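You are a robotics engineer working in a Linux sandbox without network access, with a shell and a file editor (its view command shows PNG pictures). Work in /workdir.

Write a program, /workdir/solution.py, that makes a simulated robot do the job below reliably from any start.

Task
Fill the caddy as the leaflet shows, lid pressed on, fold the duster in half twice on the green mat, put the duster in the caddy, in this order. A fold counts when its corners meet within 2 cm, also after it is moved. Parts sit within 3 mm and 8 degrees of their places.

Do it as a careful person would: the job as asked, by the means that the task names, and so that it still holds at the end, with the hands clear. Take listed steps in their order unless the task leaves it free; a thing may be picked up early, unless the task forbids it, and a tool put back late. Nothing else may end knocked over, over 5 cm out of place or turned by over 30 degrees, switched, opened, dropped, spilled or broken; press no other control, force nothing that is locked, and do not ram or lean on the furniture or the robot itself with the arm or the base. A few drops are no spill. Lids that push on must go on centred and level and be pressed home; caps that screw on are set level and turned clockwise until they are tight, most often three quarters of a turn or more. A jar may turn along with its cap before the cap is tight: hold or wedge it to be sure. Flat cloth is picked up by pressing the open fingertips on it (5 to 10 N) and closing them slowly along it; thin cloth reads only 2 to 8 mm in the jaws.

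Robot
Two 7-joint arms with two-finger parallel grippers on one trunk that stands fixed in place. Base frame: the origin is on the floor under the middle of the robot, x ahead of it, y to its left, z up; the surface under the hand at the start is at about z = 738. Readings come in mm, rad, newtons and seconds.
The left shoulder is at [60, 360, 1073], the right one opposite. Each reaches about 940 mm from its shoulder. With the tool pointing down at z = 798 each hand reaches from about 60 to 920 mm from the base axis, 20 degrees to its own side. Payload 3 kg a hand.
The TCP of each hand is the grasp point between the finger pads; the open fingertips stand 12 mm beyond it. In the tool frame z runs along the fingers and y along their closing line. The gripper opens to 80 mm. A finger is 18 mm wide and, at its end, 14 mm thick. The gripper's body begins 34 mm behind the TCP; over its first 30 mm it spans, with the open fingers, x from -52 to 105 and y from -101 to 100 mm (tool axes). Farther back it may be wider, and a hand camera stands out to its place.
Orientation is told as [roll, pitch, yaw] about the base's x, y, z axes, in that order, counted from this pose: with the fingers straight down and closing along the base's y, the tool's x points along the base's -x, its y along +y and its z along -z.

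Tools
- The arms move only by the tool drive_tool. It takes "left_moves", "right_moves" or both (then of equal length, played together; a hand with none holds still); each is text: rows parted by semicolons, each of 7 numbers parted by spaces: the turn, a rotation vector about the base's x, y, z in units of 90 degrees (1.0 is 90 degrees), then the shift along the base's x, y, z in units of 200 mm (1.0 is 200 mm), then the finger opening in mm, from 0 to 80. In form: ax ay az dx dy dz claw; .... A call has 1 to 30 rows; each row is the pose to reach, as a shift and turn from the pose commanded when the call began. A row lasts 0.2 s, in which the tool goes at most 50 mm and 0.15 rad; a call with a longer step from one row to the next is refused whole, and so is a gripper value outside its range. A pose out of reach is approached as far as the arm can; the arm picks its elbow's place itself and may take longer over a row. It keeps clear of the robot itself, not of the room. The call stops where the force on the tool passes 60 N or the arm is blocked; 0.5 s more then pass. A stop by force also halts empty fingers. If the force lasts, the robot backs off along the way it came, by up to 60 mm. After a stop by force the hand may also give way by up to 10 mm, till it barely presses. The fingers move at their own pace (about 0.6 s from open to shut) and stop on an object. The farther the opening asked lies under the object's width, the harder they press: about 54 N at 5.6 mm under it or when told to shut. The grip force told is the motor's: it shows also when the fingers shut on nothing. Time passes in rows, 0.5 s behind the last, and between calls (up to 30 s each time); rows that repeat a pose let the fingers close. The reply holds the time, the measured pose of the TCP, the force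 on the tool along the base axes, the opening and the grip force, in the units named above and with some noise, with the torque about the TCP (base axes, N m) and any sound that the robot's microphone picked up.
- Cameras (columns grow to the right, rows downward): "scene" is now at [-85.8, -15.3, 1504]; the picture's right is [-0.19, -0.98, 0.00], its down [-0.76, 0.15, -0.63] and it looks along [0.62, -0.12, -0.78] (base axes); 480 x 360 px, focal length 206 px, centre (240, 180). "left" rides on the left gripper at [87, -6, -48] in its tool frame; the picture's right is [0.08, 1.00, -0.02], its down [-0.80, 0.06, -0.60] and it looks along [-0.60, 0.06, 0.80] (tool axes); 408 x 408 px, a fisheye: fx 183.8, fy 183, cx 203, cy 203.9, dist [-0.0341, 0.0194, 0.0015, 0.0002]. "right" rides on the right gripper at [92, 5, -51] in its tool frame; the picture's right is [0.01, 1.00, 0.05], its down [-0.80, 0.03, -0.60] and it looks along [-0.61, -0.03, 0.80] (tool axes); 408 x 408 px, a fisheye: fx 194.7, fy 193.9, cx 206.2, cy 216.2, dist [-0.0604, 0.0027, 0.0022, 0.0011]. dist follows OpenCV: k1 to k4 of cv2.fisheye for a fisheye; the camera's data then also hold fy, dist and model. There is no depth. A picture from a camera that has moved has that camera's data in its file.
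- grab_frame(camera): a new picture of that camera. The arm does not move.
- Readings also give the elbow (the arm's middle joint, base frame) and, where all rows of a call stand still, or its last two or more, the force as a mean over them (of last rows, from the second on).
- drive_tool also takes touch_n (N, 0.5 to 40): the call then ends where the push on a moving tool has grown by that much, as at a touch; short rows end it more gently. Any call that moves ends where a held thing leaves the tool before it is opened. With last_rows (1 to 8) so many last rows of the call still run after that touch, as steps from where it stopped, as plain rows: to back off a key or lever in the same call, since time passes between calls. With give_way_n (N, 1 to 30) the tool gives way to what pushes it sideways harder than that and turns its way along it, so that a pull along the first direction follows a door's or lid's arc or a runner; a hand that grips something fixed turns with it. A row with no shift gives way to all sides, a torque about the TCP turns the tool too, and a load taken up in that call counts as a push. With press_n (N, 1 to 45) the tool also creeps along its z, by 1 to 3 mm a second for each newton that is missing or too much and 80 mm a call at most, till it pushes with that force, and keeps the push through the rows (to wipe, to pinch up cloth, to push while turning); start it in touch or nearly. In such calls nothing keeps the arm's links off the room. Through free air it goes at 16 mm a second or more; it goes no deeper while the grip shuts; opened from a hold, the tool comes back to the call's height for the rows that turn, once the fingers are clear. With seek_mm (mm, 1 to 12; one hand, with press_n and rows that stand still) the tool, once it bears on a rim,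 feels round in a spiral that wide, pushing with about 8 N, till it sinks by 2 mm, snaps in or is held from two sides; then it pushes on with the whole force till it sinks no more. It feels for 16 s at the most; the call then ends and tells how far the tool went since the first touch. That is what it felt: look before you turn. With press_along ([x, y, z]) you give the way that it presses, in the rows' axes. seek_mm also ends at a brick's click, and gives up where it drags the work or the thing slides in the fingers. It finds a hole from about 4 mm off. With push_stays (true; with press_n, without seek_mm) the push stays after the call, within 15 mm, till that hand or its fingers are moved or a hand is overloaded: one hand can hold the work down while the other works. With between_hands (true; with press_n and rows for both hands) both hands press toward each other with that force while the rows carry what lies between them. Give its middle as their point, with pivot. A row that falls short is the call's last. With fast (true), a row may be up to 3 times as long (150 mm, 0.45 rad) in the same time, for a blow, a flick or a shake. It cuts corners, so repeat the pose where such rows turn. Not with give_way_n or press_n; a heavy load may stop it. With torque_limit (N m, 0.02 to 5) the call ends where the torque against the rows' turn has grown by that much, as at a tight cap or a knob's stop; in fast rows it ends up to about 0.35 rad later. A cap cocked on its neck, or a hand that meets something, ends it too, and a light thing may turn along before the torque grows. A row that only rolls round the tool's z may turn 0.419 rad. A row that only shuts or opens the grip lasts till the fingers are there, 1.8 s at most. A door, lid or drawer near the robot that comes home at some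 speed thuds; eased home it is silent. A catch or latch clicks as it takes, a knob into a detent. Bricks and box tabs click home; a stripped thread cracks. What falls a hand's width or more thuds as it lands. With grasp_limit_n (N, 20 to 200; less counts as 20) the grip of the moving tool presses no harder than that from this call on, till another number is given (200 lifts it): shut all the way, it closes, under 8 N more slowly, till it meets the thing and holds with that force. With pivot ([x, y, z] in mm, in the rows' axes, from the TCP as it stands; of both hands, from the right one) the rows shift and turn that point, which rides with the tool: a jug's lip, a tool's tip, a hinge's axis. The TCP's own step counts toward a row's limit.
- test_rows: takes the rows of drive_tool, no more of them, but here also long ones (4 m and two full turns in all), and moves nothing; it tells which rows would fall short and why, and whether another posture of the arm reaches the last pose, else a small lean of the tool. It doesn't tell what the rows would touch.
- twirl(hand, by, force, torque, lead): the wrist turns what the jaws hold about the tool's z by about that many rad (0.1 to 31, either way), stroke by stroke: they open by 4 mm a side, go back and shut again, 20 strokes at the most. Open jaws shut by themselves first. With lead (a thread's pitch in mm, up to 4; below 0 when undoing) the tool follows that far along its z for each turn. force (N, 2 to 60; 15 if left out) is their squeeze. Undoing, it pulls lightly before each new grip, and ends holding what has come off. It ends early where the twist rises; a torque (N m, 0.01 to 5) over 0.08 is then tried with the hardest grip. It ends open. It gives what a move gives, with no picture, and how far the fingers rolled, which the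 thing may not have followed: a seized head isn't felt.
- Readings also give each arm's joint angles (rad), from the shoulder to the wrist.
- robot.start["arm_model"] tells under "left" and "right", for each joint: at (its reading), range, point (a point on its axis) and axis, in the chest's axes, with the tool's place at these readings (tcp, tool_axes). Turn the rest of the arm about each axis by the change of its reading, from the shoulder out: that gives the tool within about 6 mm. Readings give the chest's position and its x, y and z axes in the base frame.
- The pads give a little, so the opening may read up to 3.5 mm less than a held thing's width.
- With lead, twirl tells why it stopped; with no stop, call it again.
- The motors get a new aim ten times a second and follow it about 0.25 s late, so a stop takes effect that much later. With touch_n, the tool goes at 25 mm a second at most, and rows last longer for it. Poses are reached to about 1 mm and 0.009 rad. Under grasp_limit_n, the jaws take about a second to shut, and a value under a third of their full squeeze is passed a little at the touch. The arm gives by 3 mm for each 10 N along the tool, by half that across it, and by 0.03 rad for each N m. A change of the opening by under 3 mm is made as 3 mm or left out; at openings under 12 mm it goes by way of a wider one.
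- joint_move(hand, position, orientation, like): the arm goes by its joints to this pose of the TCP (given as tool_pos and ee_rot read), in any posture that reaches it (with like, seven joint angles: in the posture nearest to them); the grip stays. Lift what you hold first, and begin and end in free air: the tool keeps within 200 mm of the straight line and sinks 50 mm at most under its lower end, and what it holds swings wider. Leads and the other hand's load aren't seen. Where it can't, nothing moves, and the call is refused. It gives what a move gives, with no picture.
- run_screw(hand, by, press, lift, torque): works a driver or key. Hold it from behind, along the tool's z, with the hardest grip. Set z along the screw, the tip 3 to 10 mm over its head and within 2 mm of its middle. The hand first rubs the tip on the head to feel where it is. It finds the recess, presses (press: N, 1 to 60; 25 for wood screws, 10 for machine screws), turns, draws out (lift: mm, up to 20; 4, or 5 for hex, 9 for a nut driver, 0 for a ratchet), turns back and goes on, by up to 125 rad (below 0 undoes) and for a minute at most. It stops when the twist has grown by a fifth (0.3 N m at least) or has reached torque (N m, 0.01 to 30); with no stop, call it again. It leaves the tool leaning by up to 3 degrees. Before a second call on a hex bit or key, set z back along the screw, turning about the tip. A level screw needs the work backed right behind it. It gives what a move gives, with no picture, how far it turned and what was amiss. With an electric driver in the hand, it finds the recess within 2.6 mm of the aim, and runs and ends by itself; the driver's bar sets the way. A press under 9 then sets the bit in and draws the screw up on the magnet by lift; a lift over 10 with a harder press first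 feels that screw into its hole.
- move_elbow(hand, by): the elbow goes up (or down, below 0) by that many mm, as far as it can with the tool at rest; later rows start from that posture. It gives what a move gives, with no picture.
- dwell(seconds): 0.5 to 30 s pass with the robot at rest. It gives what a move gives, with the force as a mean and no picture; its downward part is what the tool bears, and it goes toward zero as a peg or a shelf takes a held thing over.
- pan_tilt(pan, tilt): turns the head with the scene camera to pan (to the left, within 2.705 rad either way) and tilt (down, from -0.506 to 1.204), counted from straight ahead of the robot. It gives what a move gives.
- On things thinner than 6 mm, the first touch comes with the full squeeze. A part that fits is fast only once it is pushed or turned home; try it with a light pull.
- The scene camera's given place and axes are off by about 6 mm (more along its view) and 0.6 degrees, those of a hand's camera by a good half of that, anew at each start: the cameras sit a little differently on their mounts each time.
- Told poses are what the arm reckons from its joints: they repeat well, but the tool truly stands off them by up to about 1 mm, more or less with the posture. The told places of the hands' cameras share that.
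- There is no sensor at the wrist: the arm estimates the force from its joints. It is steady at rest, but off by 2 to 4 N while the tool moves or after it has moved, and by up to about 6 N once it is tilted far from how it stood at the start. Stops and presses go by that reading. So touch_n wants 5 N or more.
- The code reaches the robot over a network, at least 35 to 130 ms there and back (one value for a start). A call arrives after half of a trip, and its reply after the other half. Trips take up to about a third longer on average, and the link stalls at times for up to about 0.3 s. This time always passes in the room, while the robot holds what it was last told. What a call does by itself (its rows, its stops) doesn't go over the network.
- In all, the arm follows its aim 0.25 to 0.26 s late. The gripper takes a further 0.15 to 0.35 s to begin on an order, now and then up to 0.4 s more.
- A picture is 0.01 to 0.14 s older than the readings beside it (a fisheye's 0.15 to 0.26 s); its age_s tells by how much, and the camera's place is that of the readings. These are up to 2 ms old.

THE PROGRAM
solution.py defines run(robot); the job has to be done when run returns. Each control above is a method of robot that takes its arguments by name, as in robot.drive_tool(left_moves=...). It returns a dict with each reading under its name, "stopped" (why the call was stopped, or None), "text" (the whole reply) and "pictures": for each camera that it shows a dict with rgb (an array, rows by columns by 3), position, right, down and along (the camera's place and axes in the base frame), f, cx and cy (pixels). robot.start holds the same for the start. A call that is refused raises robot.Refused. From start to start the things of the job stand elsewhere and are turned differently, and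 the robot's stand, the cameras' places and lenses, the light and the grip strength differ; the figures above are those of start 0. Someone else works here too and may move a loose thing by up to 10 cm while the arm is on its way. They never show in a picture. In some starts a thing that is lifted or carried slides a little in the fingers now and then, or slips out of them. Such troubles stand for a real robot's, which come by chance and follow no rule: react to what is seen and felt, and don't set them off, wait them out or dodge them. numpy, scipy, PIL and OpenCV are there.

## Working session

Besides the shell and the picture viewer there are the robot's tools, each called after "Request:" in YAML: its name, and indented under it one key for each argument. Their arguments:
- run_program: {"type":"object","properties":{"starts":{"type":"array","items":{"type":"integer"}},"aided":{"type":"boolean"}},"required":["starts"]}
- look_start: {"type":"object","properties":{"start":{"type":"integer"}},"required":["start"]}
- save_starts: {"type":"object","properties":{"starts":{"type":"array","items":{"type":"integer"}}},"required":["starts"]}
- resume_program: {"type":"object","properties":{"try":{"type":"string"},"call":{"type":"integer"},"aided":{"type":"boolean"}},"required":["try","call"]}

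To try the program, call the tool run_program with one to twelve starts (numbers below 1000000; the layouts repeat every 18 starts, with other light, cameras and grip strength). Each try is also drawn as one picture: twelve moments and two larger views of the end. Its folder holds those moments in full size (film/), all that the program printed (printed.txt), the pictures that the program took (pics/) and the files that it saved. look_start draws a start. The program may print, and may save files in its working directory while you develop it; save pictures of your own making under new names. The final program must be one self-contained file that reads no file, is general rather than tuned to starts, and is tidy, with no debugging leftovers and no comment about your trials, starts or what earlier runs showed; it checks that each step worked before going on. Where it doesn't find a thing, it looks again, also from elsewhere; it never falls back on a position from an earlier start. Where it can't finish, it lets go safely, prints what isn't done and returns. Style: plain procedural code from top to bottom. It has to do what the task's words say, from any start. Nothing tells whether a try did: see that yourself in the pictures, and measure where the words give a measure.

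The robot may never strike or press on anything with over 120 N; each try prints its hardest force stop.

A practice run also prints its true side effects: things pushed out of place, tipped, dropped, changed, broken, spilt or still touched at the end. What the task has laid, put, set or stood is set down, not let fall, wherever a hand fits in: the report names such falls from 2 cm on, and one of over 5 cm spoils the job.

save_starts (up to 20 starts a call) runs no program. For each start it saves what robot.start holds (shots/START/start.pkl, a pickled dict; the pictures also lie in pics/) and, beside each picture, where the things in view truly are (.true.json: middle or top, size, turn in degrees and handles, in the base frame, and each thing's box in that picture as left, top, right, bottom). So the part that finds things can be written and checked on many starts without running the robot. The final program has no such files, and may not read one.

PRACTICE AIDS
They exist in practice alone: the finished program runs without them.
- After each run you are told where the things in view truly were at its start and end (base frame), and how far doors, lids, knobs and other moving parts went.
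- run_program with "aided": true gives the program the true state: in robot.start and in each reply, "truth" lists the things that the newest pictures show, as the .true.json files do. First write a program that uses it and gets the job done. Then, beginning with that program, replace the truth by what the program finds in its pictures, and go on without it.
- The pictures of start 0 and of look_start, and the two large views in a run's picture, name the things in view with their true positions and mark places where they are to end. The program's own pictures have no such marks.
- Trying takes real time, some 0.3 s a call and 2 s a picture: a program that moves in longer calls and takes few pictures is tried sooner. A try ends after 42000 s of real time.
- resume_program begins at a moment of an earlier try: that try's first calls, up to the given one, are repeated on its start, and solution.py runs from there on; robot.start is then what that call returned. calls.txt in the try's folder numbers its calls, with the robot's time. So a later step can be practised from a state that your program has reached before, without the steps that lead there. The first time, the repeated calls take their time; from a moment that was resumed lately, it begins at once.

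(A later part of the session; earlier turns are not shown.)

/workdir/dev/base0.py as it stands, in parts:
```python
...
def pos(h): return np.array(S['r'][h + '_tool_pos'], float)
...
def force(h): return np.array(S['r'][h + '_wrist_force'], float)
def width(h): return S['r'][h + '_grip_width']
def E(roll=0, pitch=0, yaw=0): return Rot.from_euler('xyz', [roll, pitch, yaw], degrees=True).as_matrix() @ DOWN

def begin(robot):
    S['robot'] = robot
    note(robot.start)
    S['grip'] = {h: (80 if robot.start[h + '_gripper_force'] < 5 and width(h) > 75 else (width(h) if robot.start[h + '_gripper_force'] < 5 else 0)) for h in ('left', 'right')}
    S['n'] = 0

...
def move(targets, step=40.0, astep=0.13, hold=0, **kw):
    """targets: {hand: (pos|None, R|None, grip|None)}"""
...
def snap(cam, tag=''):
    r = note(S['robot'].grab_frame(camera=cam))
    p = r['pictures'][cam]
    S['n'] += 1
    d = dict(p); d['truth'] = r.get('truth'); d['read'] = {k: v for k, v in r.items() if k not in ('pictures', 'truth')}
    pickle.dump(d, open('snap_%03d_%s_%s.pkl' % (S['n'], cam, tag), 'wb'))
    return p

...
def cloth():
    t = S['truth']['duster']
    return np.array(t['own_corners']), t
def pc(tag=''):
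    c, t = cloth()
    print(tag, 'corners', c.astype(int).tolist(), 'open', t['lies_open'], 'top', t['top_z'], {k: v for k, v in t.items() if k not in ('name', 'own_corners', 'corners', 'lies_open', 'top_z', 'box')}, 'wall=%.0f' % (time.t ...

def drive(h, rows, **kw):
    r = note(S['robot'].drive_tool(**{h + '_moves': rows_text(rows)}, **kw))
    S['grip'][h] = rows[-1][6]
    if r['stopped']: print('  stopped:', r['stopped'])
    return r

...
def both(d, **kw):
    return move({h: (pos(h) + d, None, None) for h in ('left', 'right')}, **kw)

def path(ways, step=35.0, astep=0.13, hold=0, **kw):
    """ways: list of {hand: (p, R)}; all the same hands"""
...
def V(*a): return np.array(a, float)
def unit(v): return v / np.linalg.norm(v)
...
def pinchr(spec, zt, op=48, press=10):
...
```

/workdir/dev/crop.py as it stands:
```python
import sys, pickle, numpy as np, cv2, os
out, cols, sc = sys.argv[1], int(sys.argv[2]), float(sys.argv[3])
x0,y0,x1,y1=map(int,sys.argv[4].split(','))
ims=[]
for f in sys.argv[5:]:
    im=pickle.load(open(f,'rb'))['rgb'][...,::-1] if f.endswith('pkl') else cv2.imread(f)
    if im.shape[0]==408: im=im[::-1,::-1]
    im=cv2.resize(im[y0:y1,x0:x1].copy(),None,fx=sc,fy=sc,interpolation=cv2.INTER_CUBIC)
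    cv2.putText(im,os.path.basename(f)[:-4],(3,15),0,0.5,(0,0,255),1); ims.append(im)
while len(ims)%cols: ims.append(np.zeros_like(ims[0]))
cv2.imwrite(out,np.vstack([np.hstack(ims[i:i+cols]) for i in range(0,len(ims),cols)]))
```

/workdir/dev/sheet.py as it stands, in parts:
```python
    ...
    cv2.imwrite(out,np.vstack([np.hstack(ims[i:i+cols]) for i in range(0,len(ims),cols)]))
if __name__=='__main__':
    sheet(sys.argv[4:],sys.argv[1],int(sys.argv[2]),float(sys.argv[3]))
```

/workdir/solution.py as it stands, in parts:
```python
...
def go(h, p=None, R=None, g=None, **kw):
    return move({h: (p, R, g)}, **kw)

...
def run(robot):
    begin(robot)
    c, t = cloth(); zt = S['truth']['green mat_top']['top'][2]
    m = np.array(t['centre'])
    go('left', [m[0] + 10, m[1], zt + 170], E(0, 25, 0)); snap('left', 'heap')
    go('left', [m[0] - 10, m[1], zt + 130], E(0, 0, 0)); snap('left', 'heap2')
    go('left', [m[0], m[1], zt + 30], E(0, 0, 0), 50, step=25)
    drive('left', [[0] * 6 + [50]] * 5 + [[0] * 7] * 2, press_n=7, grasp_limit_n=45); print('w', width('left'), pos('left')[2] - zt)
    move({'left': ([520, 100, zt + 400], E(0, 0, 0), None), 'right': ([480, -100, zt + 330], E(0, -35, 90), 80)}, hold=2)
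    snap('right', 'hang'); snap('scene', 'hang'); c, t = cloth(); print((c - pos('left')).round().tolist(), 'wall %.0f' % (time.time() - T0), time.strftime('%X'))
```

Request:
run_program:
  starts: [1,2,3,4,5,6,7,8,9,10,11,18]
  aided: true

```text
start 1: the program ran to its end; ended at 16 s after 9 calls; force stops 0; side effects: duster is still touched; picture: runs/029_start1/film.png
truly, at the start (base frame, mm): wax tin middle [677.0, 107.0, 757.0], turned 119.0 degrees; wax brush middle [596.0, 255.0, 746.0], turned 179.0 degrees; tin lid middle [503.0, 366.0, 743.0], turned -170.0 degrees; duster middle [439.0, 126.0, 755.0], its own corners [[479.0, 187.0, 738.0], [534.0, 129.0, 741.0], [382.0, 115.0, 738.0], [344.0, 155.0, 738.0]], 24% lying open; green mat top [699.0, -45.0, 737.0], turned -82.0 degrees; caddy top [637.0, -374.0, 743.0], turned -86.0 degrees; caddy middle [603.0, -376.0, 752.0], turned -86.0 degrees
truly, at the end (base frame, mm): wax tin middle [677.0, 107.0, 757.0], turned 119.0 degrees; wax brush middle [596.0, 255.0, 746.0], turned 179.0 degrees; tin lid middle [503.0, 366.0, 743.0], turned -170.0 degrees; duster middle [520.0, 102.0, 1076.0], its own corners [[570.0, 166.0, 1026.0], [546.0, 92.0, 958.0], [464.0, 110.0, 989.0], [500.0, 140.0, 1047.0]], 14% lying open; green mat top [699.0, -45.0, 737.0], turned -82.0 degrees; caddy top [637.0, -374.0, 743.0], turned -86.0 degrees; caddy middle [603.0, -376.0, 752.0], turned -86.0 degrees
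w 6.8 21.399999999999977
[[51.0, 66.0, -108.0], [28.0, -7.0, -176.0], [-55.0, 10.0, -145.0], [-19.0, 40.0, -87.0]] wall 56 09:04:19

start 2: the program ran to its end; ended at 14 s after 9 calls; force stops 0; side effects: duster is still touched; picture: runs/029_start2/film.png
truly, at the start (base frame, mm): wax tin middle [842.0, 411.0, 758.0], turned -158.0 degrees; wax brush middle [590.0, 329.0, 747.0], turned -174.0 degrees; tin lid middle [625.0, 64.0, 744.0], turned 73.0 degrees; duster middle [459.0, 223.0, 757.0], its own corners [[517.0, 317.0, 741.0], [543.0, 257.0, 745.0], [449.0, 238.0, 789.0], [349.0, 249.0, 739.0]], 22% lying open; green mat top [725.0, 42.0, 738.0], turned -75.0 degrees; caddy top [698.0, -294.0, 744.0], turned -78.0 degrees; caddy middle [664.0, -301.0, 753.0], turned -78.0 degrees; ladder rung middle [659.0, -528.0, 842.0], turned -75.0 degrees; ladder rung middle [716.0, -513.0, 842.0], turned -75.0 degrees; ladder rung middle [773.0, -498.0, 842.0], turned -75.0 degrees
truly, at the end (base frame, mm): wax tin middle [842.0, 411.0, 758.0], turned -158.0 degrees; wax brush middle [590.0, 329.0, 747.0], turned -174.0 degrees; tin lid middle [625.0, 64.0, 744.0], turned 73.0 degrees; duster middle [531.0, 97.0, 1032.0], its own corners [[529.0, 126.0, 885.0], [526.0, 75.0, 890.0], [515.0, 100.0, 1154.0], [423.0, 116.0, 1057.0]], 12% lying open; green mat top [725.0, 42.0, 738.0], turned -75.0 degrees; caddy top [698.0, -294.0, 744.0], turned -78.0 degrees; caddy middle [664.0, -301.0, 753.0], turned -78.0 degrees
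w 3.8 24.5
[[11.0, 26.0, -251.0], [8.0, -23.0, -246.0], [-4.0, -0.0, 18.0], [-96.0, 17.0, -79.0]] wall 39 09:04:16

start 3: the program ran to its end; ended at 13 s after 9 calls; force stops 0; side effects: duster is still touched; picture: runs/029_start3/film.png
truly, at the start (base frame, mm): wax tin middle [849.0, 59.0, 763.0], turned 62.0 degrees; wax brush middle [763.0, 132.0, 752.0], turned 160.0 degrees; tin lid middle [697.0, -116.0, 748.0], turned 44.0 degrees; duster middle [610.0, 118.0, 758.0], its own corners [[712.0, 151.0, 743.0], [697.0, 80.0, 765.0], [496.0, 85.0, 743.0], [575.0, 209.0, 743.0]], 26% lying open; green mat top [758.0, -185.0, 742.0], turned -101.0 degrees; caddy top [640.0, -460.0, 748.0], turned -103.0 degrees; caddy middle [603.0, -451.0, 758.0], turned -103.0 degrees; waxing caddy leaflet middle [939.0, -279.0, 884.0], turned -98.0 degrees; ladder rung middle [561.0, -687.0, 847.0], turned -72.0 degrees; ladder rung middle [448.0, -668.0, 839.0], turned -101.0 degrees; ladder rung middle [504.0, -706.0, 847.0], turned -72.0 degrees
truly, at the end (base frame, mm): wax tin middle [849.0, 59.0, 763.0], turned 62.0 degrees; wax brush middle [763.0, 132.0, 752.0], turned 160.0 degrees; tin lid middle [697.0, -116.0, 748.0], turned 44.0 degrees; duster middle [511.0, 98.0, 1053.0], its own corners [[590.0, 95.0, 1008.0], [548.0, 62.0, 892.0], [478.0, 99.0, 987.0], [482.0, 140.0, 1059.0]], 12% lying open; green mat top [758.0, -185.0, 742.0], turned -101.0 degrees; caddy top [640.0, -460.0, 748.0], turned -103.0 degrees
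w 4.2 18.799999999999955
[[72.0, -6.0, -131.0], [29.0, -38.0, -247.0], [-40.0, -2.0, -152.0], [-36.0, 39.0, -80.0]] wall 40 09:04:04

start 4: the program ran to its end; ended at 14 s after 9 calls; force stops 0; side effects: duster is still touched; picture: runs/029_start4/film.png
truly, at the start (base frame, mm): wax tin middle [678.0, -187.0, 757.0], turned 179.0 degrees; wax brush middle [609.0, 47.0, 746.0], turned 157.0 degrees; tin lid middle [693.0, -3.0, 742.0], turned -31.0 degrees; duster middle [422.0, -33.0, 752.0], its own corners [[473.0, 18.0, 737.0], [527.0, -35.0, 750.0], [360.0, -32.0, 737.0], [348.0, 37.0, 737.0]], 25% lying open; green mat top [592.0, -269.0, 736.0], turned -104.0 degrees; caddy top [427.0, -528.0, 742.0], turned -84.0 degrees; caddy middle [389.0, -532.0, 752.0], turned -84.0 degrees; ladder rung middle [320.0, -753.0, 836.0], turned -104.0 degrees; ladder rung middle [375.0, -767.0, 836.0], turned -104.0 degrees; ladder rung middle [265.0, -740.0, 836.0], turned -104.0 degrees; waxing caddy leaflet middle [817.0, -337.0, 863.0], turned -104.0 degrees
truly, at the end (base frame, mm): wax tin middle [678.0, -187.0, 757.0], turned 179.0 degrees; wax brush middle [609.0, 47.0, 746.0], turned 157.0 degrees; tin lid middle [693.0, -3.0, 742.0], turned -31.0 degrees; duster middle [508.0, 102.0, 1071.0], its own corners [[570.0, 185.0, 1107.0], [545.0, 87.0, 914.0], [449.0, 123.0, 1030.0], [456.0, 150.0, 1078.0]], 18% lying open; green mat top [592.0, -269.0, 736.0], turned -104.0 degrees; caddy top [427.0, -528.0, 742.0], turned -84.0 degrees
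w 4.0 20.0
[[50.0, 84.0, -25.0], [24.0, -13.0, -219.0], [-72.0, 20.0, -104.0], [-64.0, 49.0, -55.0]] wall 35 09:03:58

start 5: the program ran to its end; ended at 12 s after 9 calls; force stops 0; side effects: duster is still touched; picture: runs/029_start5/film.png
truly, at the start (base frame, mm): wax tin middle [673.0, 106.0, 755.0], turned 174.0 degrees; wax brush middle [559.0, 245.0, 743.0], turned -154.0 degrees; tin lid middle [783.0, 326.0, 740.0], turned 39.0 degrees; duster middle [474.0, 113.0, 750.0], its own corners [[538.0, 211.0, 735.0], [567.0, 152.0, 756.0], [413.0, 39.0, 735.0], [387.0, 166.0, 735.0]], 26% lying open; green mat top [782.0, 21.0, 734.0], turned -56.0 degrees; caddy top [898.0, -287.0, 740.0], turned -54.0 degrees
truly, at the end (base frame, mm): wax tin middle [673.0, 106.0, 755.0], turned 174.0 degrees; wax brush middle [559.0, 245.0, 743.0], turned -154.0 degrees; tin lid middle [783.0, 326.0, 740.0], turned 39.0 degrees; duster middle [510.0, 101.0, 1075.0], its own corners [[568.0, 175.0, 1035.0], [589.0, 140.0, 989.0], [436.0, 110.0, 1012.0], [458.0, 160.0, 1090.0]], 19% lying open; green mat top [782.0, 21.0, 734.0], turned -56.0 degrees
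w 7.2 22.399999999999977
[[49.0, 74.0, -95.0], [69.0, 40.0, -142.0], [-82.0, 9.0, -119.0], [-61.0, 59.0, -41.0]] wall 32 09:04:09

start 6: the program ran to its end; ended at 13 s after 9 calls; force stops 0; side effects: duster is still touched; picture: runs/029_start6/film.png
truly, at the start (base frame, mm): wax tin middle [706.0, 62.0, 757.0], turned -147.0 degrees; wax brush middle [740.0, 178.0, 746.0], turned 3.0 degrees; tin lid middle [887.0, 116.0, 742.0], turned -8.0 degrees; duster middle [587.0, 98.0, 753.0], its own corners [[691.0, 126.0, 737.0], [692.0, 27.0, 737.0], [520.0, 129.0, 760.0], [506.0, 218.0, 739.0]], 31% lying open; green mat top [771.0, -138.0, 736.0], turned -96.0 degrees; caddy top [646.0, -425.0, 743.0], turned -79.0 degrees; caddy middle [611.0, -432.0, 752.0], turned -79.0 degrees; waxing caddy leaflet middle [921.0, -266.0, 868.0], turned -94.0 degrees
truly, at the end (base frame, mm): wax tin middle [706.0, 62.0, 757.0], turned -147.0 degrees; wax brush middle [740.0, 178.0, 746.0], turned 3.0 degrees; tin lid middle [887.0, 116.0, 742.0], turned -8.0 degrees; duster middle [516.0, 102.0, 1073.0], its own corners [[541.0, 153.0, 1016.0], [568.0, 44.0, 979.0], [441.0, 103.0, 983.0], [496.0, 116.0, 1005.0]], 16% lying open; green mat top [771.0, -138.0, 736.0], turned -96.0 degrees; caddy top [646.0, -425.0, 743.0], turned -79.0 degrees
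w 4.9 18.399999999999977
[[23.0, 53.0, -117.0], [50.0, -56.0, -152.0], [-77.0, 4.0, -149.0], [-21.0, 17.0, -127.0]] wall 36 09:04:11

start 7: the program ran to its end; ended at 12 s after 9 calls; force stops 0; side effects: duster is still touched; picture: runs/029_start7/film.png
truly, at the start (base frame, mm): wax tin middle [528.0, 79.0, 754.0], turned 141.0 degrees; wax brush middle [574.0, 293.0, 744.0], turned 172.0 degrees; tin lid middle [811.0, 321.0, 740.0], turned 24.0 degrees; duster middle [414.0, 208.0, 752.0], its own corners [[457.0, 262.0, 736.0], [508.0, 205.0, 748.0], [330.0, 180.0, 736.0], [374.0, 290.0, 736.0]], 22% lying open; green mat top [635.0, -18.0, 735.0], turned -89.0 degrees; caddy top [571.0, -303.0, 741.0], turned -83.0 degrees; waxing caddy leaflet middle [806.0, -32.0, 860.0], turned -94.0 degrees; caddy middle [536.0, -307.0, 749.0], turned -83.0 degrees
truly, at the end (base frame, mm): wax tin middle [528.0, 79.0, 754.0], turned 141.0 degrees; wax brush middle [574.0, 293.0, 744.0], turned 172.0 degrees; tin lid middle [811.0, 321.0, 740.0], turned 24.0 degrees; duster middle [516.0, 96.0, 1036.0], its own corners [[590.0, 51.0, 1024.0], [534.0, 69.0, 858.0], [475.0, 144.0, 995.0], [512.0, 135.0, 1040.0]], 14% lying open; green mat top [635.0, -18.0, 735.0], turned -89.0 degrees; caddy top [571.0, -303.0, 741.0], turned -83.0 degrees; caddy middle [536.0, -307.0, 749.0], turned -83.0 degrees; waxing caddy leaflet middle [806.0, -32.0, 860.0], turned -94.0 degrees
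w 3.3 22.299999999999955
[[72.0, -47.0, -110.0], [12.0, -27.0, -276.0], [-44.0, 43.0, -138.0], [-8.0, 35.0, -92.0]] wall 32 09:03:55

start 8: the program ran to its end; ended at 17 s after 9 calls; force stops 0; side effects: duster is still touched; picture: runs/029_start8/film.png
truly, at the start (base frame, mm): wax tin middle [735.0, 284.0, 755.0], turned 65.0 degrees; wax brush middle [624.0, 268.0, 745.0], turned 8.0 degrees; tin lid middle [856.0, 321.0, 741.0], turned 71.0 degrees; duster middle [484.0, 256.0, 754.0], its own corners [[562.0, 300.0, 736.0], [579.0, 222.0, 747.0], [412.0, 253.0, 737.0], [437.0, 340.0, 737.0]], 23% lying open; green mat top [684.0, -43.0, 735.0], turned -90.0 degrees; caddy top [596.0, -329.0, 741.0], turned -98.0 degrees; caddy middle [560.0, -324.0, 750.0], turned -98.0 degrees; waxing caddy leaflet middle [902.0, -58.0, 858.0], turned -89.0 degrees
truly, at the end (base frame, mm): wax tin middle [735.0, 284.0, 755.0], turned 65.0 degrees; wax brush middle [624.0, 268.0, 745.0], turned 8.0 degrees; tin lid middle [856.0, 321.0, 741.0], turned 71.0 degrees; duster middle [504.0, 92.0, 1039.0], its own corners [[598.0, 73.0, 1005.0], [516.0, 58.0, 862.0], [465.0, 121.0, 1000.0], [477.0, 127.0, 1046.0]], 13% lying open; green mat top [684.0, -43.0, 735.0], turned -90.0 degrees; caddy top [596.0, -329.0, 741.0], turned -98.0 degrees; caddy middle [560.0, -324.0, 750.0], turned -98.0 degrees
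w 4.9 18.600000000000023
[[79.0, -26.0, -127.0], [-2.0, -40.0, -269.0], [-55.0, 22.0, -131.0], [-42.0, 28.0, -85.0]] wall 51 09:04:14

start 9: the program ran to its end; ended at 12 s after 9 calls; force stops 0; side effects: duster is still touched; picture: runs/029_start9/film.png
truly, at the start (base frame, mm): wax tin middle [799.0, 218.0, 771.0], turned 64.0 degrees; wax brush middle [712.0, 328.0, 761.0], turned 12.0 degrees; tin lid middle [919.0, 406.0, 757.0], turned 69.0 degrees; duster middle [577.0, 325.0, 770.0], its own corners [[663.0, 383.0, 753.0], [667.0, 296.0, 763.0], [507.0, 305.0, 753.0], [541.0, 417.0, 753.0]], 24% lying open; green mat top [793.0, 21.0, 752.0], turned -86.0 degrees; caddy top [739.0, -258.0, 758.0], turned -78.0 degrees; caddy middle [706.0, -266.0, 766.0], turned -78.0 degrees
truly, at the end (base frame, mm): wax tin middle [799.0, 218.0, 771.0], turned 64.0 degrees; wax brush middle [712.0, 328.0, 761.0], turned 12.0 degrees; tin lid middle [919.0, 406.0, 757.0], turned 69.0 degrees; duster middle [527.0, 103.0, 1103.0], its own corners [[621.0, 125.0, 1073.0], [602.0, 77.0, 1070.0], [466.0, 106.0, 986.0], [499.0, 137.0, 1059.0]], 14% lying open; green mat top [793.0, 21.0, 752.0], turned -86.0 degrees; caddy top [739.0, -258.0, 758.0], turned -78.0 degrees; caddy middle [706.0, -266.0, 766.0], turned -78.0 degrees
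w 8.0 22.600000000000023
[[102.0, 25.0, -76.0], [82.0, -23.0, -79.0], [-54.0, 8.0, -163.0], [-21.0, 38.0, -89.0]] wall 31 09:04:06

start 10: the program ran to its end; ended at 14 s after 9 calls; force stops 0; side effects: duster is still touched; picture: runs/029_start10/film.png
truly, at the start (base frame, mm): wax tin middle [825.0, 336.0, 772.0], turned -36.0 degrees; wax brush middle [622.0, 233.0, 760.0], turned 173.0 degrees; tin lid middle [799.0, 178.0, 756.0], turned -146.0 degrees; duster middle [461.0, 161.0, 769.0], its own corners [[516.0, 231.0, 751.0], [550.0, 148.0, 762.0], [403.0, 149.0, 751.0], [389.0, 234.0, 751.0]], 21% lying open; green mat top [692.0, -76.0, 751.0], turned -88.0 degrees; caddy top [613.0, -346.0, 757.0], turned -72.0 degrees; caddy middle [577.0, -358.0, 766.0], turned -72.0 degrees; waxing caddy leaflet middle [915.0, -121.0, 875.0], turned -88.0 degrees
truly, at the end (base frame, mm): wax tin middle [825.0, 336.0, 772.0], turned -36.0 degrees; wax brush middle [622.0, 233.0, 760.0], turned 173.0 degrees; tin lid middle [799.0, 178.0, 756.0], turned -146.0 degrees; duster middle [516.0, 96.0, 1081.0], its own corners [[608.0, 83.0, 1061.0], [514.0, 64.0, 918.0], [453.0, 115.0, 1115.0], [491.0, 156.0, 1070.0]], 14% lying open; green mat top [692.0, -76.0, 751.0], turned -88.0 degrees; caddy top [613.0, -346.0, 757.0], turned -72.0 degrees; caddy middle [577.0, -358.0, 766.0], turned -72.0 degrees
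w 4.1 23.899999999999977
[[88.0, -18.0, -88.0], [-6.0, -36.0, -231.0], [-66.0, 15.0, -34.0], [-28.0, 56.0, -79.0]] wall 31 09:03:54

start 11: the program ran to its end; ended at 14 s after 9 calls; force stops 0; side effects: duster is still touched; picture: runs/029_start11/film.png
truly, at the start (base frame, mm): wax tin middle [807.0, 125.0, 764.0], turned 43.0 degrees; wax brush middle [637.0, 148.0, 753.0], turned -3.0 degrees; tin lid middle [572.0, -24.0, 750.0], turned 38.0 degrees; duster middle [484.0, 120.0, 760.0], its own corners [[601.0, 131.0, 745.0], [566.0, 69.0, 758.0], [379.0, 120.0, 745.0], [454.0, 218.0, 745.0]], 26% lying open; green mat top [633.0, -169.0, 744.0], turned -102.0 degrees; caddy top [486.0, -431.0, 750.0], turned -108.0 degrees; caddy middle [453.0, -420.0, 759.0], turned -108.0 degrees; waxing caddy leaflet middle [795.0, -324.0, 878.0], turned -101.0 degrees; ladder rung middle [438.0, -675.0, 857.0], turned -102.0 degrees; ladder rung middle [375.0, -662.0, 857.0], turned -102.0 degrees
truly, at the end (base frame, mm): wax tin middle [807.0, 125.0, 764.0], turned 43.0 degrees; wax brush middle [637.0, 148.0, 753.0], turned -3.0 degrees; tin lid middle [572.0, -24.0, 750.0], turned 38.0 degrees; duster middle [520.0, 101.0, 1083.0], its own corners [[638.0, 84.0, 1072.0], [558.0, 96.0, 949.0], [434.0, 119.0, 1014.0], [504.0, 155.0, 1057.0]], 15% lying open; green mat top [633.0, -169.0, 744.0], turned -102.0 degrees; caddy top [486.0, -431.0, 750.0], turned -108.0 degrees
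w 3.5 19.100000000000023
[[118.0, -18.0, -69.0], [38.0, -4.0, -193.0], [-84.0, 20.0, -128.0], [-16.0, 54.0, -85.0]] wall 33 09:04:08

start 18: the program ran to its end; ended at 12 s after 9 calls; force stops 0; side effects: duster is still touched; picture: runs/029_start18/film.png
truly, at the start (base frame, mm): wax tin middle [774.0, 75.0, 757.0], turned 113.0 degrees; wax brush middle [653.0, 184.0, 747.0], turned 169.0 degrees; tin lid middle [744.0, 258.0, 743.0], turned 63.0 degrees; duster middle [500.0, 203.0, 754.0], its own corners [[593.0, 241.0, 739.0], [589.0, 159.0, 752.0], [394.0, 193.0, 738.0], [473.0, 301.0, 738.0]], 27% lying open; green mat top [699.0, -129.0, 738.0], turned -92.0 degrees; caddy top [583.0, -429.0, 743.0], turned -85.0 degrees; waxing caddy leaflet middle [848.0, -241.0, 865.0], turned -85.0 degrees; caddy middle [548.0, -432.0, 752.0], turned -85.0 degrees
truly, at the end (base frame, mm): wax tin middle [774.0, 75.0, 757.0], turned 113.0 degrees; wax brush middle [653.0, 184.0, 747.0], turned 169.0 degrees; tin lid middle [744.0, 258.0, 743.0], turned 63.0 degrees; duster middle [511.0, 97.0, 1054.0], its own corners [[585.0, 55.0, 1056.0], [531.0, 87.0, 884.0], [491.0, 129.0, 982.0], [504.0, 129.0, 1046.0]], 13% lying open; green mat top [699.0, -129.0, 738.0], turned -92.0 degrees; caddy top [583.0, -429.0, 743.0], turned -85.0 degrees
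w 5.2 16.700000000000045
[[67.0, -44.0, -79.0], [13.0, -12.0, -251.0], [-29.0, 28.0, -153.0], [-15.0, 30.0, -89.0]] wall 28 09:04:03
```

```bash
cd /workdir && cat > dev/vis.py <<'EOF'
import sys, pickle, glob, os, numpy as np, cv2
def project(pic, pts):
    A = np.array([pic['right'], pic['down'], pic['along']], float)
    q = (np.asarray(pts, float) - np.array(pic['position'], float)) @ A.T
    if pic.get('model') == 'fisheye':
        r = np.hypot(q[..., 0], q[..., 1]) + 1e-9
        th = np.arctan2(r, q[..., 2]); k = pic['dist']
        s = th * (1 + k[0] * th**2 + k[1] * th**4 + k[2] * th**6 + k[3] * th**8) / r
    else: s = 1 / np.maximum(q[..., 2], 1e-6)
    return np.stack([pic['cx'] + pic['f'] * q[..., 0] * s, pic['cy'] + pic.get('fy', pic['f']) * q[..., 1] * s], -1)
def things(pic):
    t = pic.get('truth') or []
    if isinstance(t, dict): t = t['things']
    return {x['name'] + ('_top' if 'top' in x else ''): x for x in t}
def ortho(pic, c, z, half=160, res=1.0):
    g = np.arange(-half, half, res)
    X, Y = np.meshgrid(c[0] - g, c[1] - g, indexing='ij')
    uv = project(pic, np.stack([X, Y, np.full_like(X, z)], -1)).astype(np.float32)
    return cv2.remap(pic['rgb'][..., ::-1].copy(), uv[..., 0], uv[..., 1], cv2.INTER_CUBIC)
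def tile(ims, cols, out):
    H = max(i.shape[0] for i in ims); W = max(i.shape[1] for i in ims)
    ims = [np.pad(i, ((0, H - i.shape[0]), (0, W - i.shape[1]), (0, 0))) for i in ims]
    while len(ims) % cols: ims.append(np.zeros_like(ims[0]))
    cv2.imwrite(out, np.vstack([np.hstack(ims[i:i + cols]) for i in range(0, len(ims), cols)]))
COL = [(0, 0, 255), (255, 0, 0), (255, 0, 255), (255, 255, 255)]
def label(f): return f.split('/')[-2].split('_')[-1][5:] + ':' + os.path.basename(f)[5:-4]
if __name__ == '__main__':
    mode, out, cols, half, res = sys.argv[1], sys.argv[2], int(sys.argv[3]), float(sys.argv[4]), float(sys.argv[5])
    ims = []
    for f in sys.argv[6:]:
        p = pickle.load(open(f, 'rb')); T = things(p)
        if 'duster' not in T: continue
        d = T['duster']; c = np.array(d['centre']); cs = np.array(d['own_corners'])
        if mode == 'top':
            z = T['green mat_top']['top'][2] if 'green mat_top' in T else cs[:, 2].min()
            im = ortho(p, c, z, half, res); o = np.array(p['position'])
            q = o + (cs - o) * ((z - o[2]) / (cs[:, 2] - o[2]))[:, None]
            uv = np.stack([c[1] - q[:, 1] + half, c[0] - q[:, 0] + half], 1) / res
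        else:
            m = project(p, c); M = np.array([[1 / res, 0, (half - m[0]) / res], [0, 1 / res, (half - m[1]) / res]])
            if p.get('model') == 'fisheye': M = -M + [[0, 0, 2 * half / res]] * 2
            im = cv2.warpAffine(p['rgb'][..., ::-1].copy(), M, (int(2 * half / res),) * 2, flags=cv2.INTER_CUBIC)
            uv = project(p, cs) @ M[:, :2].T + M[:, 2]
        for i, u in enumerate(uv): cv2.circle(im, tuple(int(x) for x in u), 7, COL[i], 1)
        cv2.putText(im, label(f), (3, 15), 0, 0.5, (0, 0, 255), 1); ims.append(im)
    tile(ims, cols, out)
EOF
python dev/vis.py top tmp/a.png 4 160 0.8 $(ls -v runs/029_*/snap_001*); python dev/vis.py raw tmp/b.png 6 130 1 $(ls -v runs/029_*/snap_003*)
```

```text
(no output)
```

View /workdir/tmp/a.png

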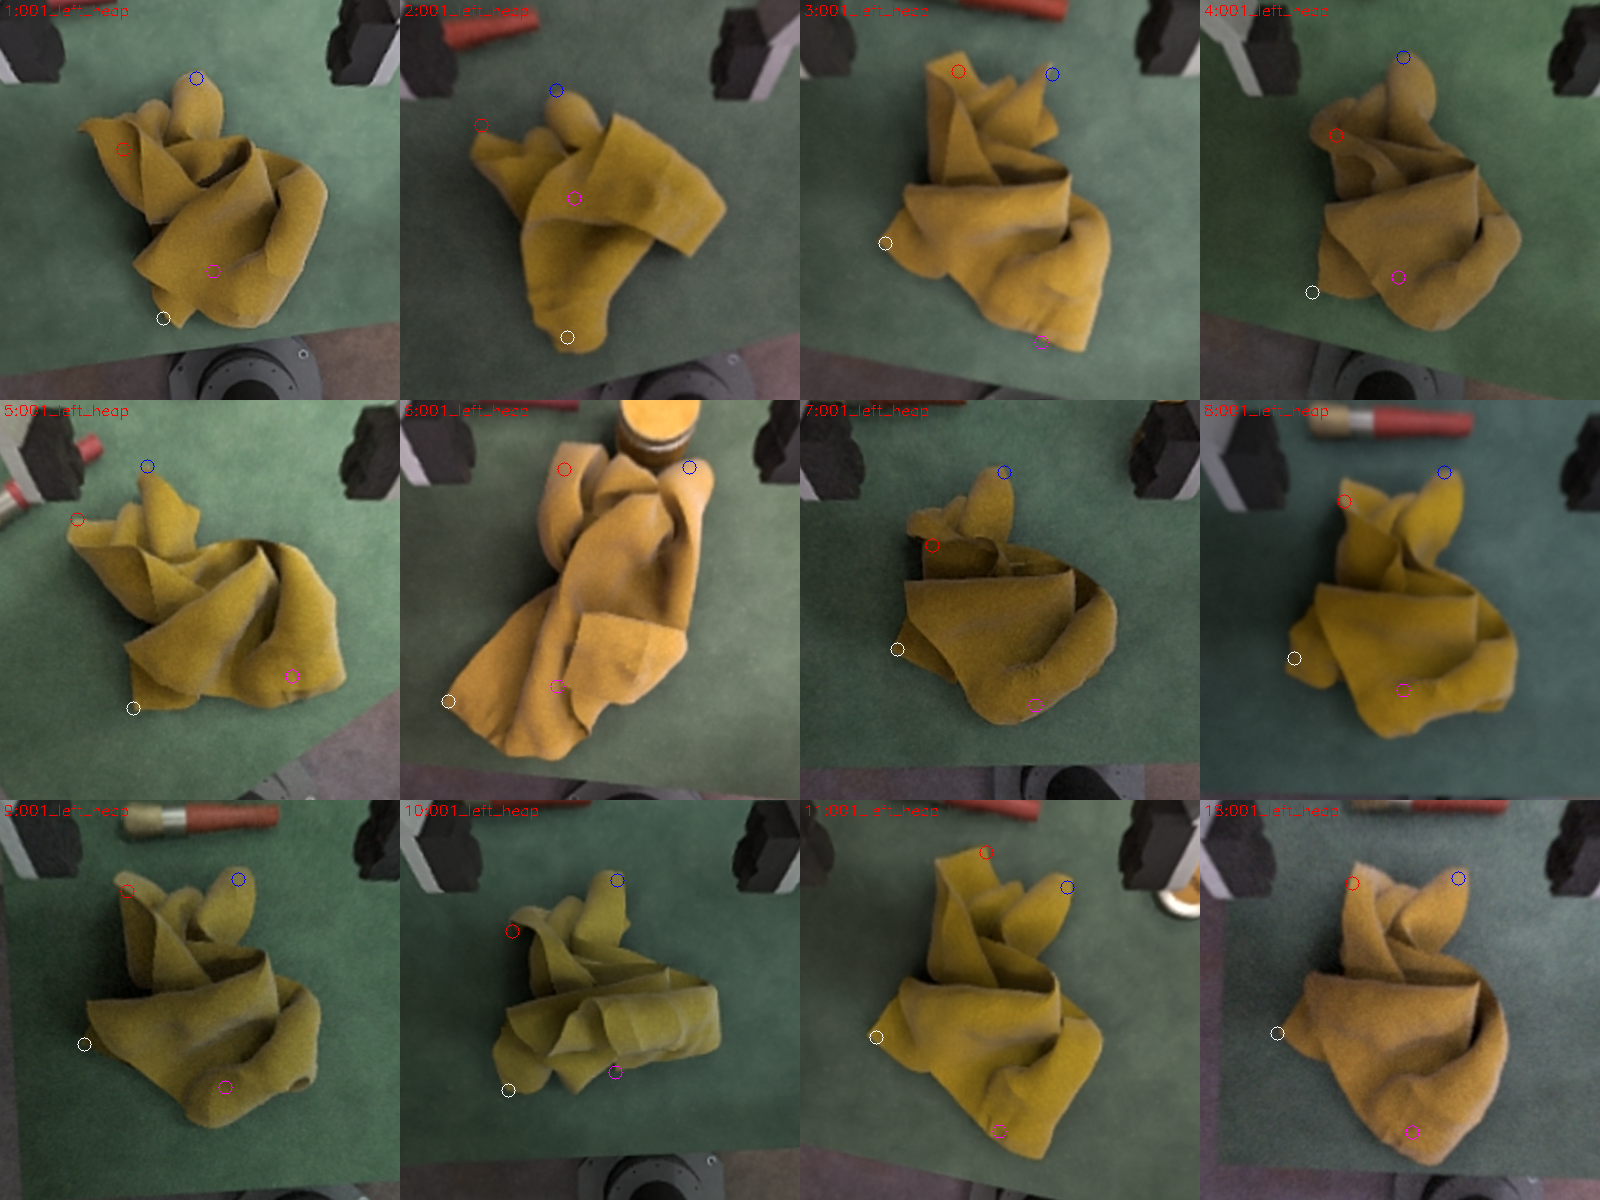

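View /workdir/tmp/b.png

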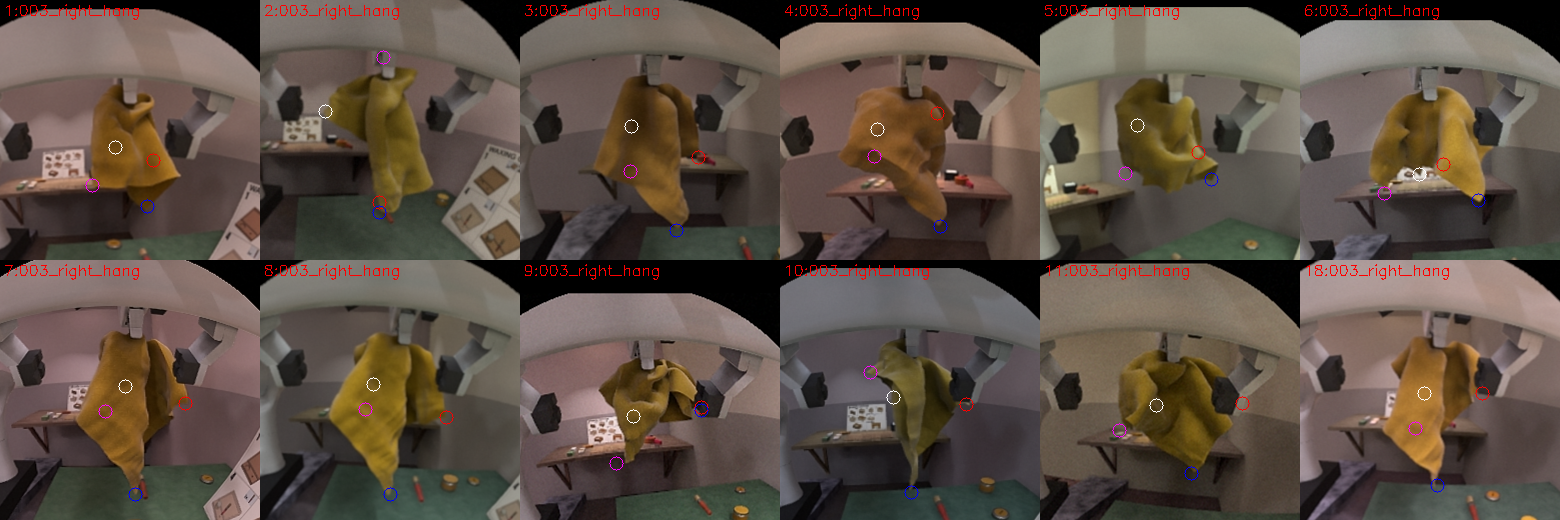

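```bash
cd /workdir && cat dev/base0.py > solution.py && cat >> solution.py <<'EOF'

def run(robot):
    begin(robot)
    snap('left'); c, _ = cloth(); pc()
    m = unit((c[2] - c[1]) * V(1, 1, 0)); v = V(-m[1], m[0], 0); yaw = np.degrees(np.arctan2(v[1], v[0]))
    op = 42; lean = 7
    b = (c[1] + c[2]) / 2 + 20 * v; a = b + 108 * v
    RL, RR = E(0, -lean, yaw - 180), E(0, -lean, yaw)
    def rel(tag):
        snap('left'); snap('right'); c, t = cloth(); d = c - pos('right')
        print(tag, 'm', (d @ m).round(), 'v', (d @ v).round(), 'z', c[:, 2] - 738, t['lies_open'], width('left'), width('right'), force('left') @ v - force('right') @ v)
    move({'left': (a + V(0, 60, 100), RL, op), 'right': (b + V(0, -80, 130), RR, op)})
    pinchr({'left': (a, RL), 'right': (b, RR)}, 738, op); rel('pinched')
    a, b = pos('left'), pos('right')
    def W(s, z, roll=0):
        T = Rot.from_rotvec(v * np.radians(roll)).as_matrix()
        return {'left': (a + s * m + V(0, 0, z), T @ RL), 'right': (b + s * m + V(0, 0, z), T @ RR)}
    path([W(0, 50)], step=15, hold=2); rel('up50')
    path([W(0, 150), W(60, 150)], step=15, hold=4); rel('hang')
    path([W(40, 125), W(0, 90, -5)], step=15, hold=2); rel('half')
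    path([W(-60, 35, -15), W(-100, 10, -20)], step=15, hold=2); rel('laid')
    move({'left': (None, None, 25), 'right': (None, None, 25)}, hold=1)
    both(V(0, 0, 60)); rel('released')
EOF
```

```text
(no output)
```

Request:
resume_program:
  try: "026_start0"
  call: 133
  aided: true

```text
start 0: the program ran to its end; ended at 185 s after 23 calls; force stops 0; side effects: none; picture: runs/030_start0/film.png
truly, at the start (base frame, mm): wax tin middle [774.0, 75.0, 757.0], turned 113.0 degrees; wax brush middle [653.0, 185.0, 747.0], turned 169.0 degrees; tin lid middle [744.0, 258.0, 743.0], turned 63.0 degrees; duster middle [500.0, 203.0, 754.0], its own corners [[593.0, 241.0, 739.0], [589.0, 159.0, 752.0], [394.0, 193.0, 738.0], [473.0, 301.0, 738.0]], 27% lying open; green mat top [699.0, -129.0, 738.0], turned -92.0 degrees; caddy top [583.0, -429.0, 743.0], turned -85.0 degrees; caddy middle [548.0, -432.0, 752.0], turned -85.0 degrees; waxing caddy leaflet middle [848.0, -241.0, 865.0], turned -85.0 degrees
truly, at the end (base frame, mm): wax tin middle [774.0, 75.0, 757.0], turned 113.0 degrees; wax brush middle [649.0, 199.0, 747.0], turned 13.0 degrees; tin lid middle [744.0, 258.0, 743.0], turned 63.0 degrees; duster middle [520.0, -11.0, 743.0], its own corners [[597.0, -48.0, 738.0], [589.0, -58.0, 738.0], [621.0, -47.0, 741.0], [565.0, -22.0, 742.0]], 26% lying open; green mat top [699.0, -129.0, 738.0], turned -92.0 degrees; caddy top [583.0, -429.0, 743.0], turned -85.0 degrees; caddy middle [548.0, -432.0, 752.0], turned -85.0 degrees; waxing caddy leaflet middle [848.0, -241.0, 865.0], turned -85.0 degrees
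 corners [[448, -103, 738], [446, -107, 742], [722, -6, 741], [666, 21, 738]] open 0.5 top 748.0 {'centre': [560.0, 6.0, 740.0]} wall=0 t 163.2
pinch took 3.2 left [541.8  62.6 752.8] w 2.1 53.8 [-0.3 -0.1 10.6]
pinch took 3.2 right [578.7 -35.6 753.4] w 2.5 54.4 [-2.6  0.5  9.9]
pinched m [-126. -127.  129.   88.] v [-20. -24. -22.  23.] z [0. 3. 3. 0.] 0.44 2.1 2.5 -1.3538635035300894
  short left 5
  short right 6
up50 m [-113. -113.  116.   74.] v [-20. -24. -23.  23.] z [0. 5. 3. 0.] 0.4 2.0 2.3 -2.428039698715938
hang m [-11. -22.  44. -11.] v [-20. -21. -21.  -8.] z [24. 28. 31. 37.] 0.09 2.0 2.3 -1.965296706808192
half m [32. 17. 65. 17.] v [-16. -23. -30.  11.] z [0. 0. 3. 5.] 0.16 2.0 2.3 -1.7614856390488245
laid m [112. 101. 134.  91.] v [-18. -25. -26.  17.] z [0. 0. 3. 4.] 0.25 2.0 2.3 -0.8727468928260063
released m [112. 101. 135.  91.] v [-17. -24. -25.  18.] z [0. 0. 3. 4.] 0.26 25.0 25.4 -1.7226968882565574
```

```bash
cd /workdir && python dev/crop.py tmp/a.png 3 1.6 54,50,354,290 $(ls runs/030_start0/snap_*right*.pkl)
```

```text
(no output)
```

View /workdir/tmp/a.png

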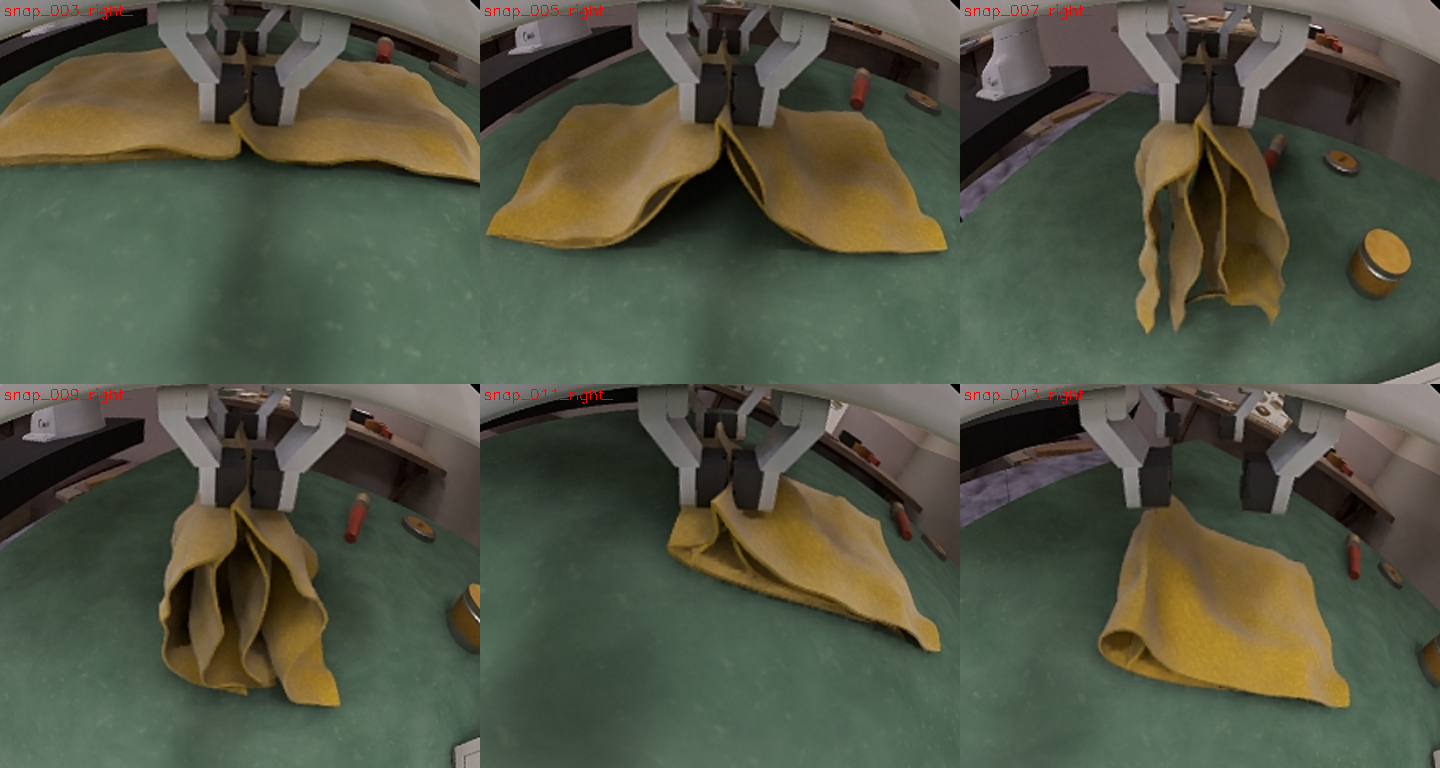

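```bash
cd /workdir && python - <<'EOF'
s=open('/workdir/solution.py').read()
s=s.replace("b = (c[1] + c[2]) / 2 + 20 * v;","b = (c[1] + c[2]) / 2 + 20 * v + 6 * m;")
i=s.index("    path([W(0, 50)]")
s=s[:i]+'''    path([W(0, 150), W(80, 150, -30)], step=15, hold=4); rel('hang')
    path([W(50, 120, -40), W(0, 80, -45), W(-60, 48, -45), W(-100, 46, -45)], step=15, hold=2); rel('laid')
    path([W(-125, 20, -30)], step=15, hold=2); rel('laid2')
    move({'left': (None, None, 25), 'right': (None, None, 25)}, hold=1)
    both(V(0, 0, 40) - 40 * m); rel('released')
    move({'right': ([500, -250, 900], E(0, 0, 90), 80), 'left': ([500, 250, 1000], E(0, 0, -40), 80)})
    go('left', [520, 20, 870], E(0, 25, 0), 80); snap('left'); pc()
'''
open('/workdir/solution.py','w').write(s)
EOF
```

```text
(no output)
```

Request:
resume_program:
  try: "026_start0"
  call: 133
  aided: true

```text
start 0: the program ran to its end; ended at 190 s after 23 calls; force stops 0; side effects: none; picture: runs/031_start0/film.png
truly, at the start (base frame, mm): wax tin middle [774.0, 75.0, 757.0], turned 113.0 degrees; wax brush middle [653.0, 185.0, 747.0], turned 169.0 degrees; tin lid middle [744.0, 258.0, 743.0], turned 63.0 degrees; duster middle [500.0, 203.0, 754.0], its own corners [[593.0, 241.0, 739.0], [589.0, 159.0, 752.0], [394.0, 193.0, 738.0], [473.0, 301.0, 738.0]], 27% lying open; green mat top [699.0, -129.0, 738.0], turned -92.0 degrees; caddy top [583.0, -429.0, 743.0], turned -85.0 degrees; caddy middle [548.0, -432.0, 752.0], turned -85.0 degrees; waxing caddy leaflet middle [848.0, -241.0, 865.0], turned -85.0 degrees
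truly, at the end (base frame, mm): wax tin middle [774.0, 75.0, 757.0], turned 113.0 degrees; wax brush middle [649.0, 199.0, 747.0], turned 13.0 degrees; tin lid middle [744.0, 258.0, 743.0], turned 63.0 degrees; duster middle [510.0, -18.0, 743.0], its own corners [[606.0, -52.0, 739.0], [590.0, -66.0, 738.0], [575.0, -82.0, 748.0], [593.0, -38.0, 742.0]], 27% lying open; green mat top [699.0, -129.0, 738.0], turned -92.0 degrees; caddy top [583.0, -429.0, 743.0], turned -85.0 degrees; caddy middle [548.0, -432.0, 752.0], turned -85.0 degrees; waxing caddy leaflet middle [848.0, -241.0, 865.0], turned -85.0 degrees; ladder rung middle [466.0, -655.0, 848.0], turned -92.0 degrees; ladder rung middle [529.0, -657.0, 848.0], turned -92.0 degrees; ladder rung middle [591.0, -660.0, 848.0], turned -92.0 degrees; rung stand middle [529.0, -657.0, 753.0], turned -2.0 degrees
 corners [[448, -103, 738], [446, -107, 742], [722, -6, 741], [666, 21, 738]] open 0.5 top 748.0 {'centre': [560.0, 6.0, 740.0]} wall=0 t 163.2
pinch took 2.9 left [547.2  64.1 753.3] w 3.0 50.0 [ 1.3 -3.6 11.5]
pinch took 2.9 right [583.4 -33.7 753.3] w 2.2 54.0 [-2.6  1.8 10.5]
pinched m [-130. -131.  111.   83.] v [-22. -26. -29.  22.] z [0. 4. 1. 0.] 0.43 3.0 2.2 -6.411372203321808
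  short left 6
  short right 6
hang m [  3. -15.  27.   4.] v [-21. -26. -39.  -5.] z [14. 19. 56. 24.] 0.1 2.3 2.2 -8.108890428783386
  short left 55
  short right 52
laid m [116.  95.  82. 111.] v [-27. -35. -45.  -9.] z [2. 0. 7. 3.] 0.22 2.2 2.2 -1.2232066587561374
laid2 m [139. 120.  98. 131.] v [-26. -32. -41.  -7.] z [ 1.  0. 10.  4.] 0.25 2.1 2.1 -0.42157247571595396
released m [179. 160. 140. 172.] v [-25. -33. -42.  -7.] z [ 1.  0. 10.  4.] 0.27 25.1 25.1 -0.17863240496438737
 corners [[606, -52, 739], [590, -66, 738], [575, -82, 748], [593, -38, 742]] open 0.27 top 761.0 {'centre': [510.0, -18.0, 743.0]} wall=81 t 190.2
```

```bash
cd /workdir && cat dev/base0.py > solution.py && cat >> solution.py <<'EOF'

def run(robot):
    begin(robot)
    snap('left'); c, _ = cloth(); pc()
    def D(a): return V(np.cos(np.radians(a)), np.sin(np.radians(a)), 0)
    def rel(tag):
        snap('left', tag); snap('right', tag); c, t = cloth(); d = c - pos('right')
        print(tag, 'd', (d @ D(-40)).round(), 'n', (d @ D(50)).round(), 'z', d[:, 2].round(), t['lies_open'], width('right'))
    move({'left': ([520, 130, 900], E(0, 5, -90), 80), 'right': (pos('right') + V(60, -60, 20), E(0, 0, 155), 44)})
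    p = (c[0] + c[1]) / 2 - 28 * D(-25)
    pinchr({'right': (p, E(0, 0, 155))}, 738, 44); rel('pinched')
    p = pos('right'); T = V(583, -429, 743)
    path([{'right': (p - 60 * D(-25) + V(0, 0, 140), None)}, {'right': (p - 80 * D(-25) + V(0, 0, 230), None)}], step=20, hold=2); rel('hang')
    move({'right': (T - 120 * D(-40) + V(0, 0, 230), E(0, 0, 140), None), 'left': ([560, -170, 900], E(0, 0, -90), 80)}, step=25, hold=3)
    path([{'right': (T - 110 * D(-40) + V(0, 0, 175), None)}, {'right': (T + 0 * D(-40) + V(0, 0, 90), None)}], step=15, hold=2); rel('half')
    path([{'right': (T + 60 * D(-40) + V(0, 0, 40), None)}, {'right': (T + 80 * D(-40) + V(0, 0, 20), None)}], step=15, hold=2); rel('laid')
    drive('right', [[0] * 7] * 4 + [[0] * 6 + [40]] * 2, press_n=5); rel('opened')
    go('right', pos('right') + V(0, 0, 70)); rel('released')
EOF
```

```text
(no output)
```

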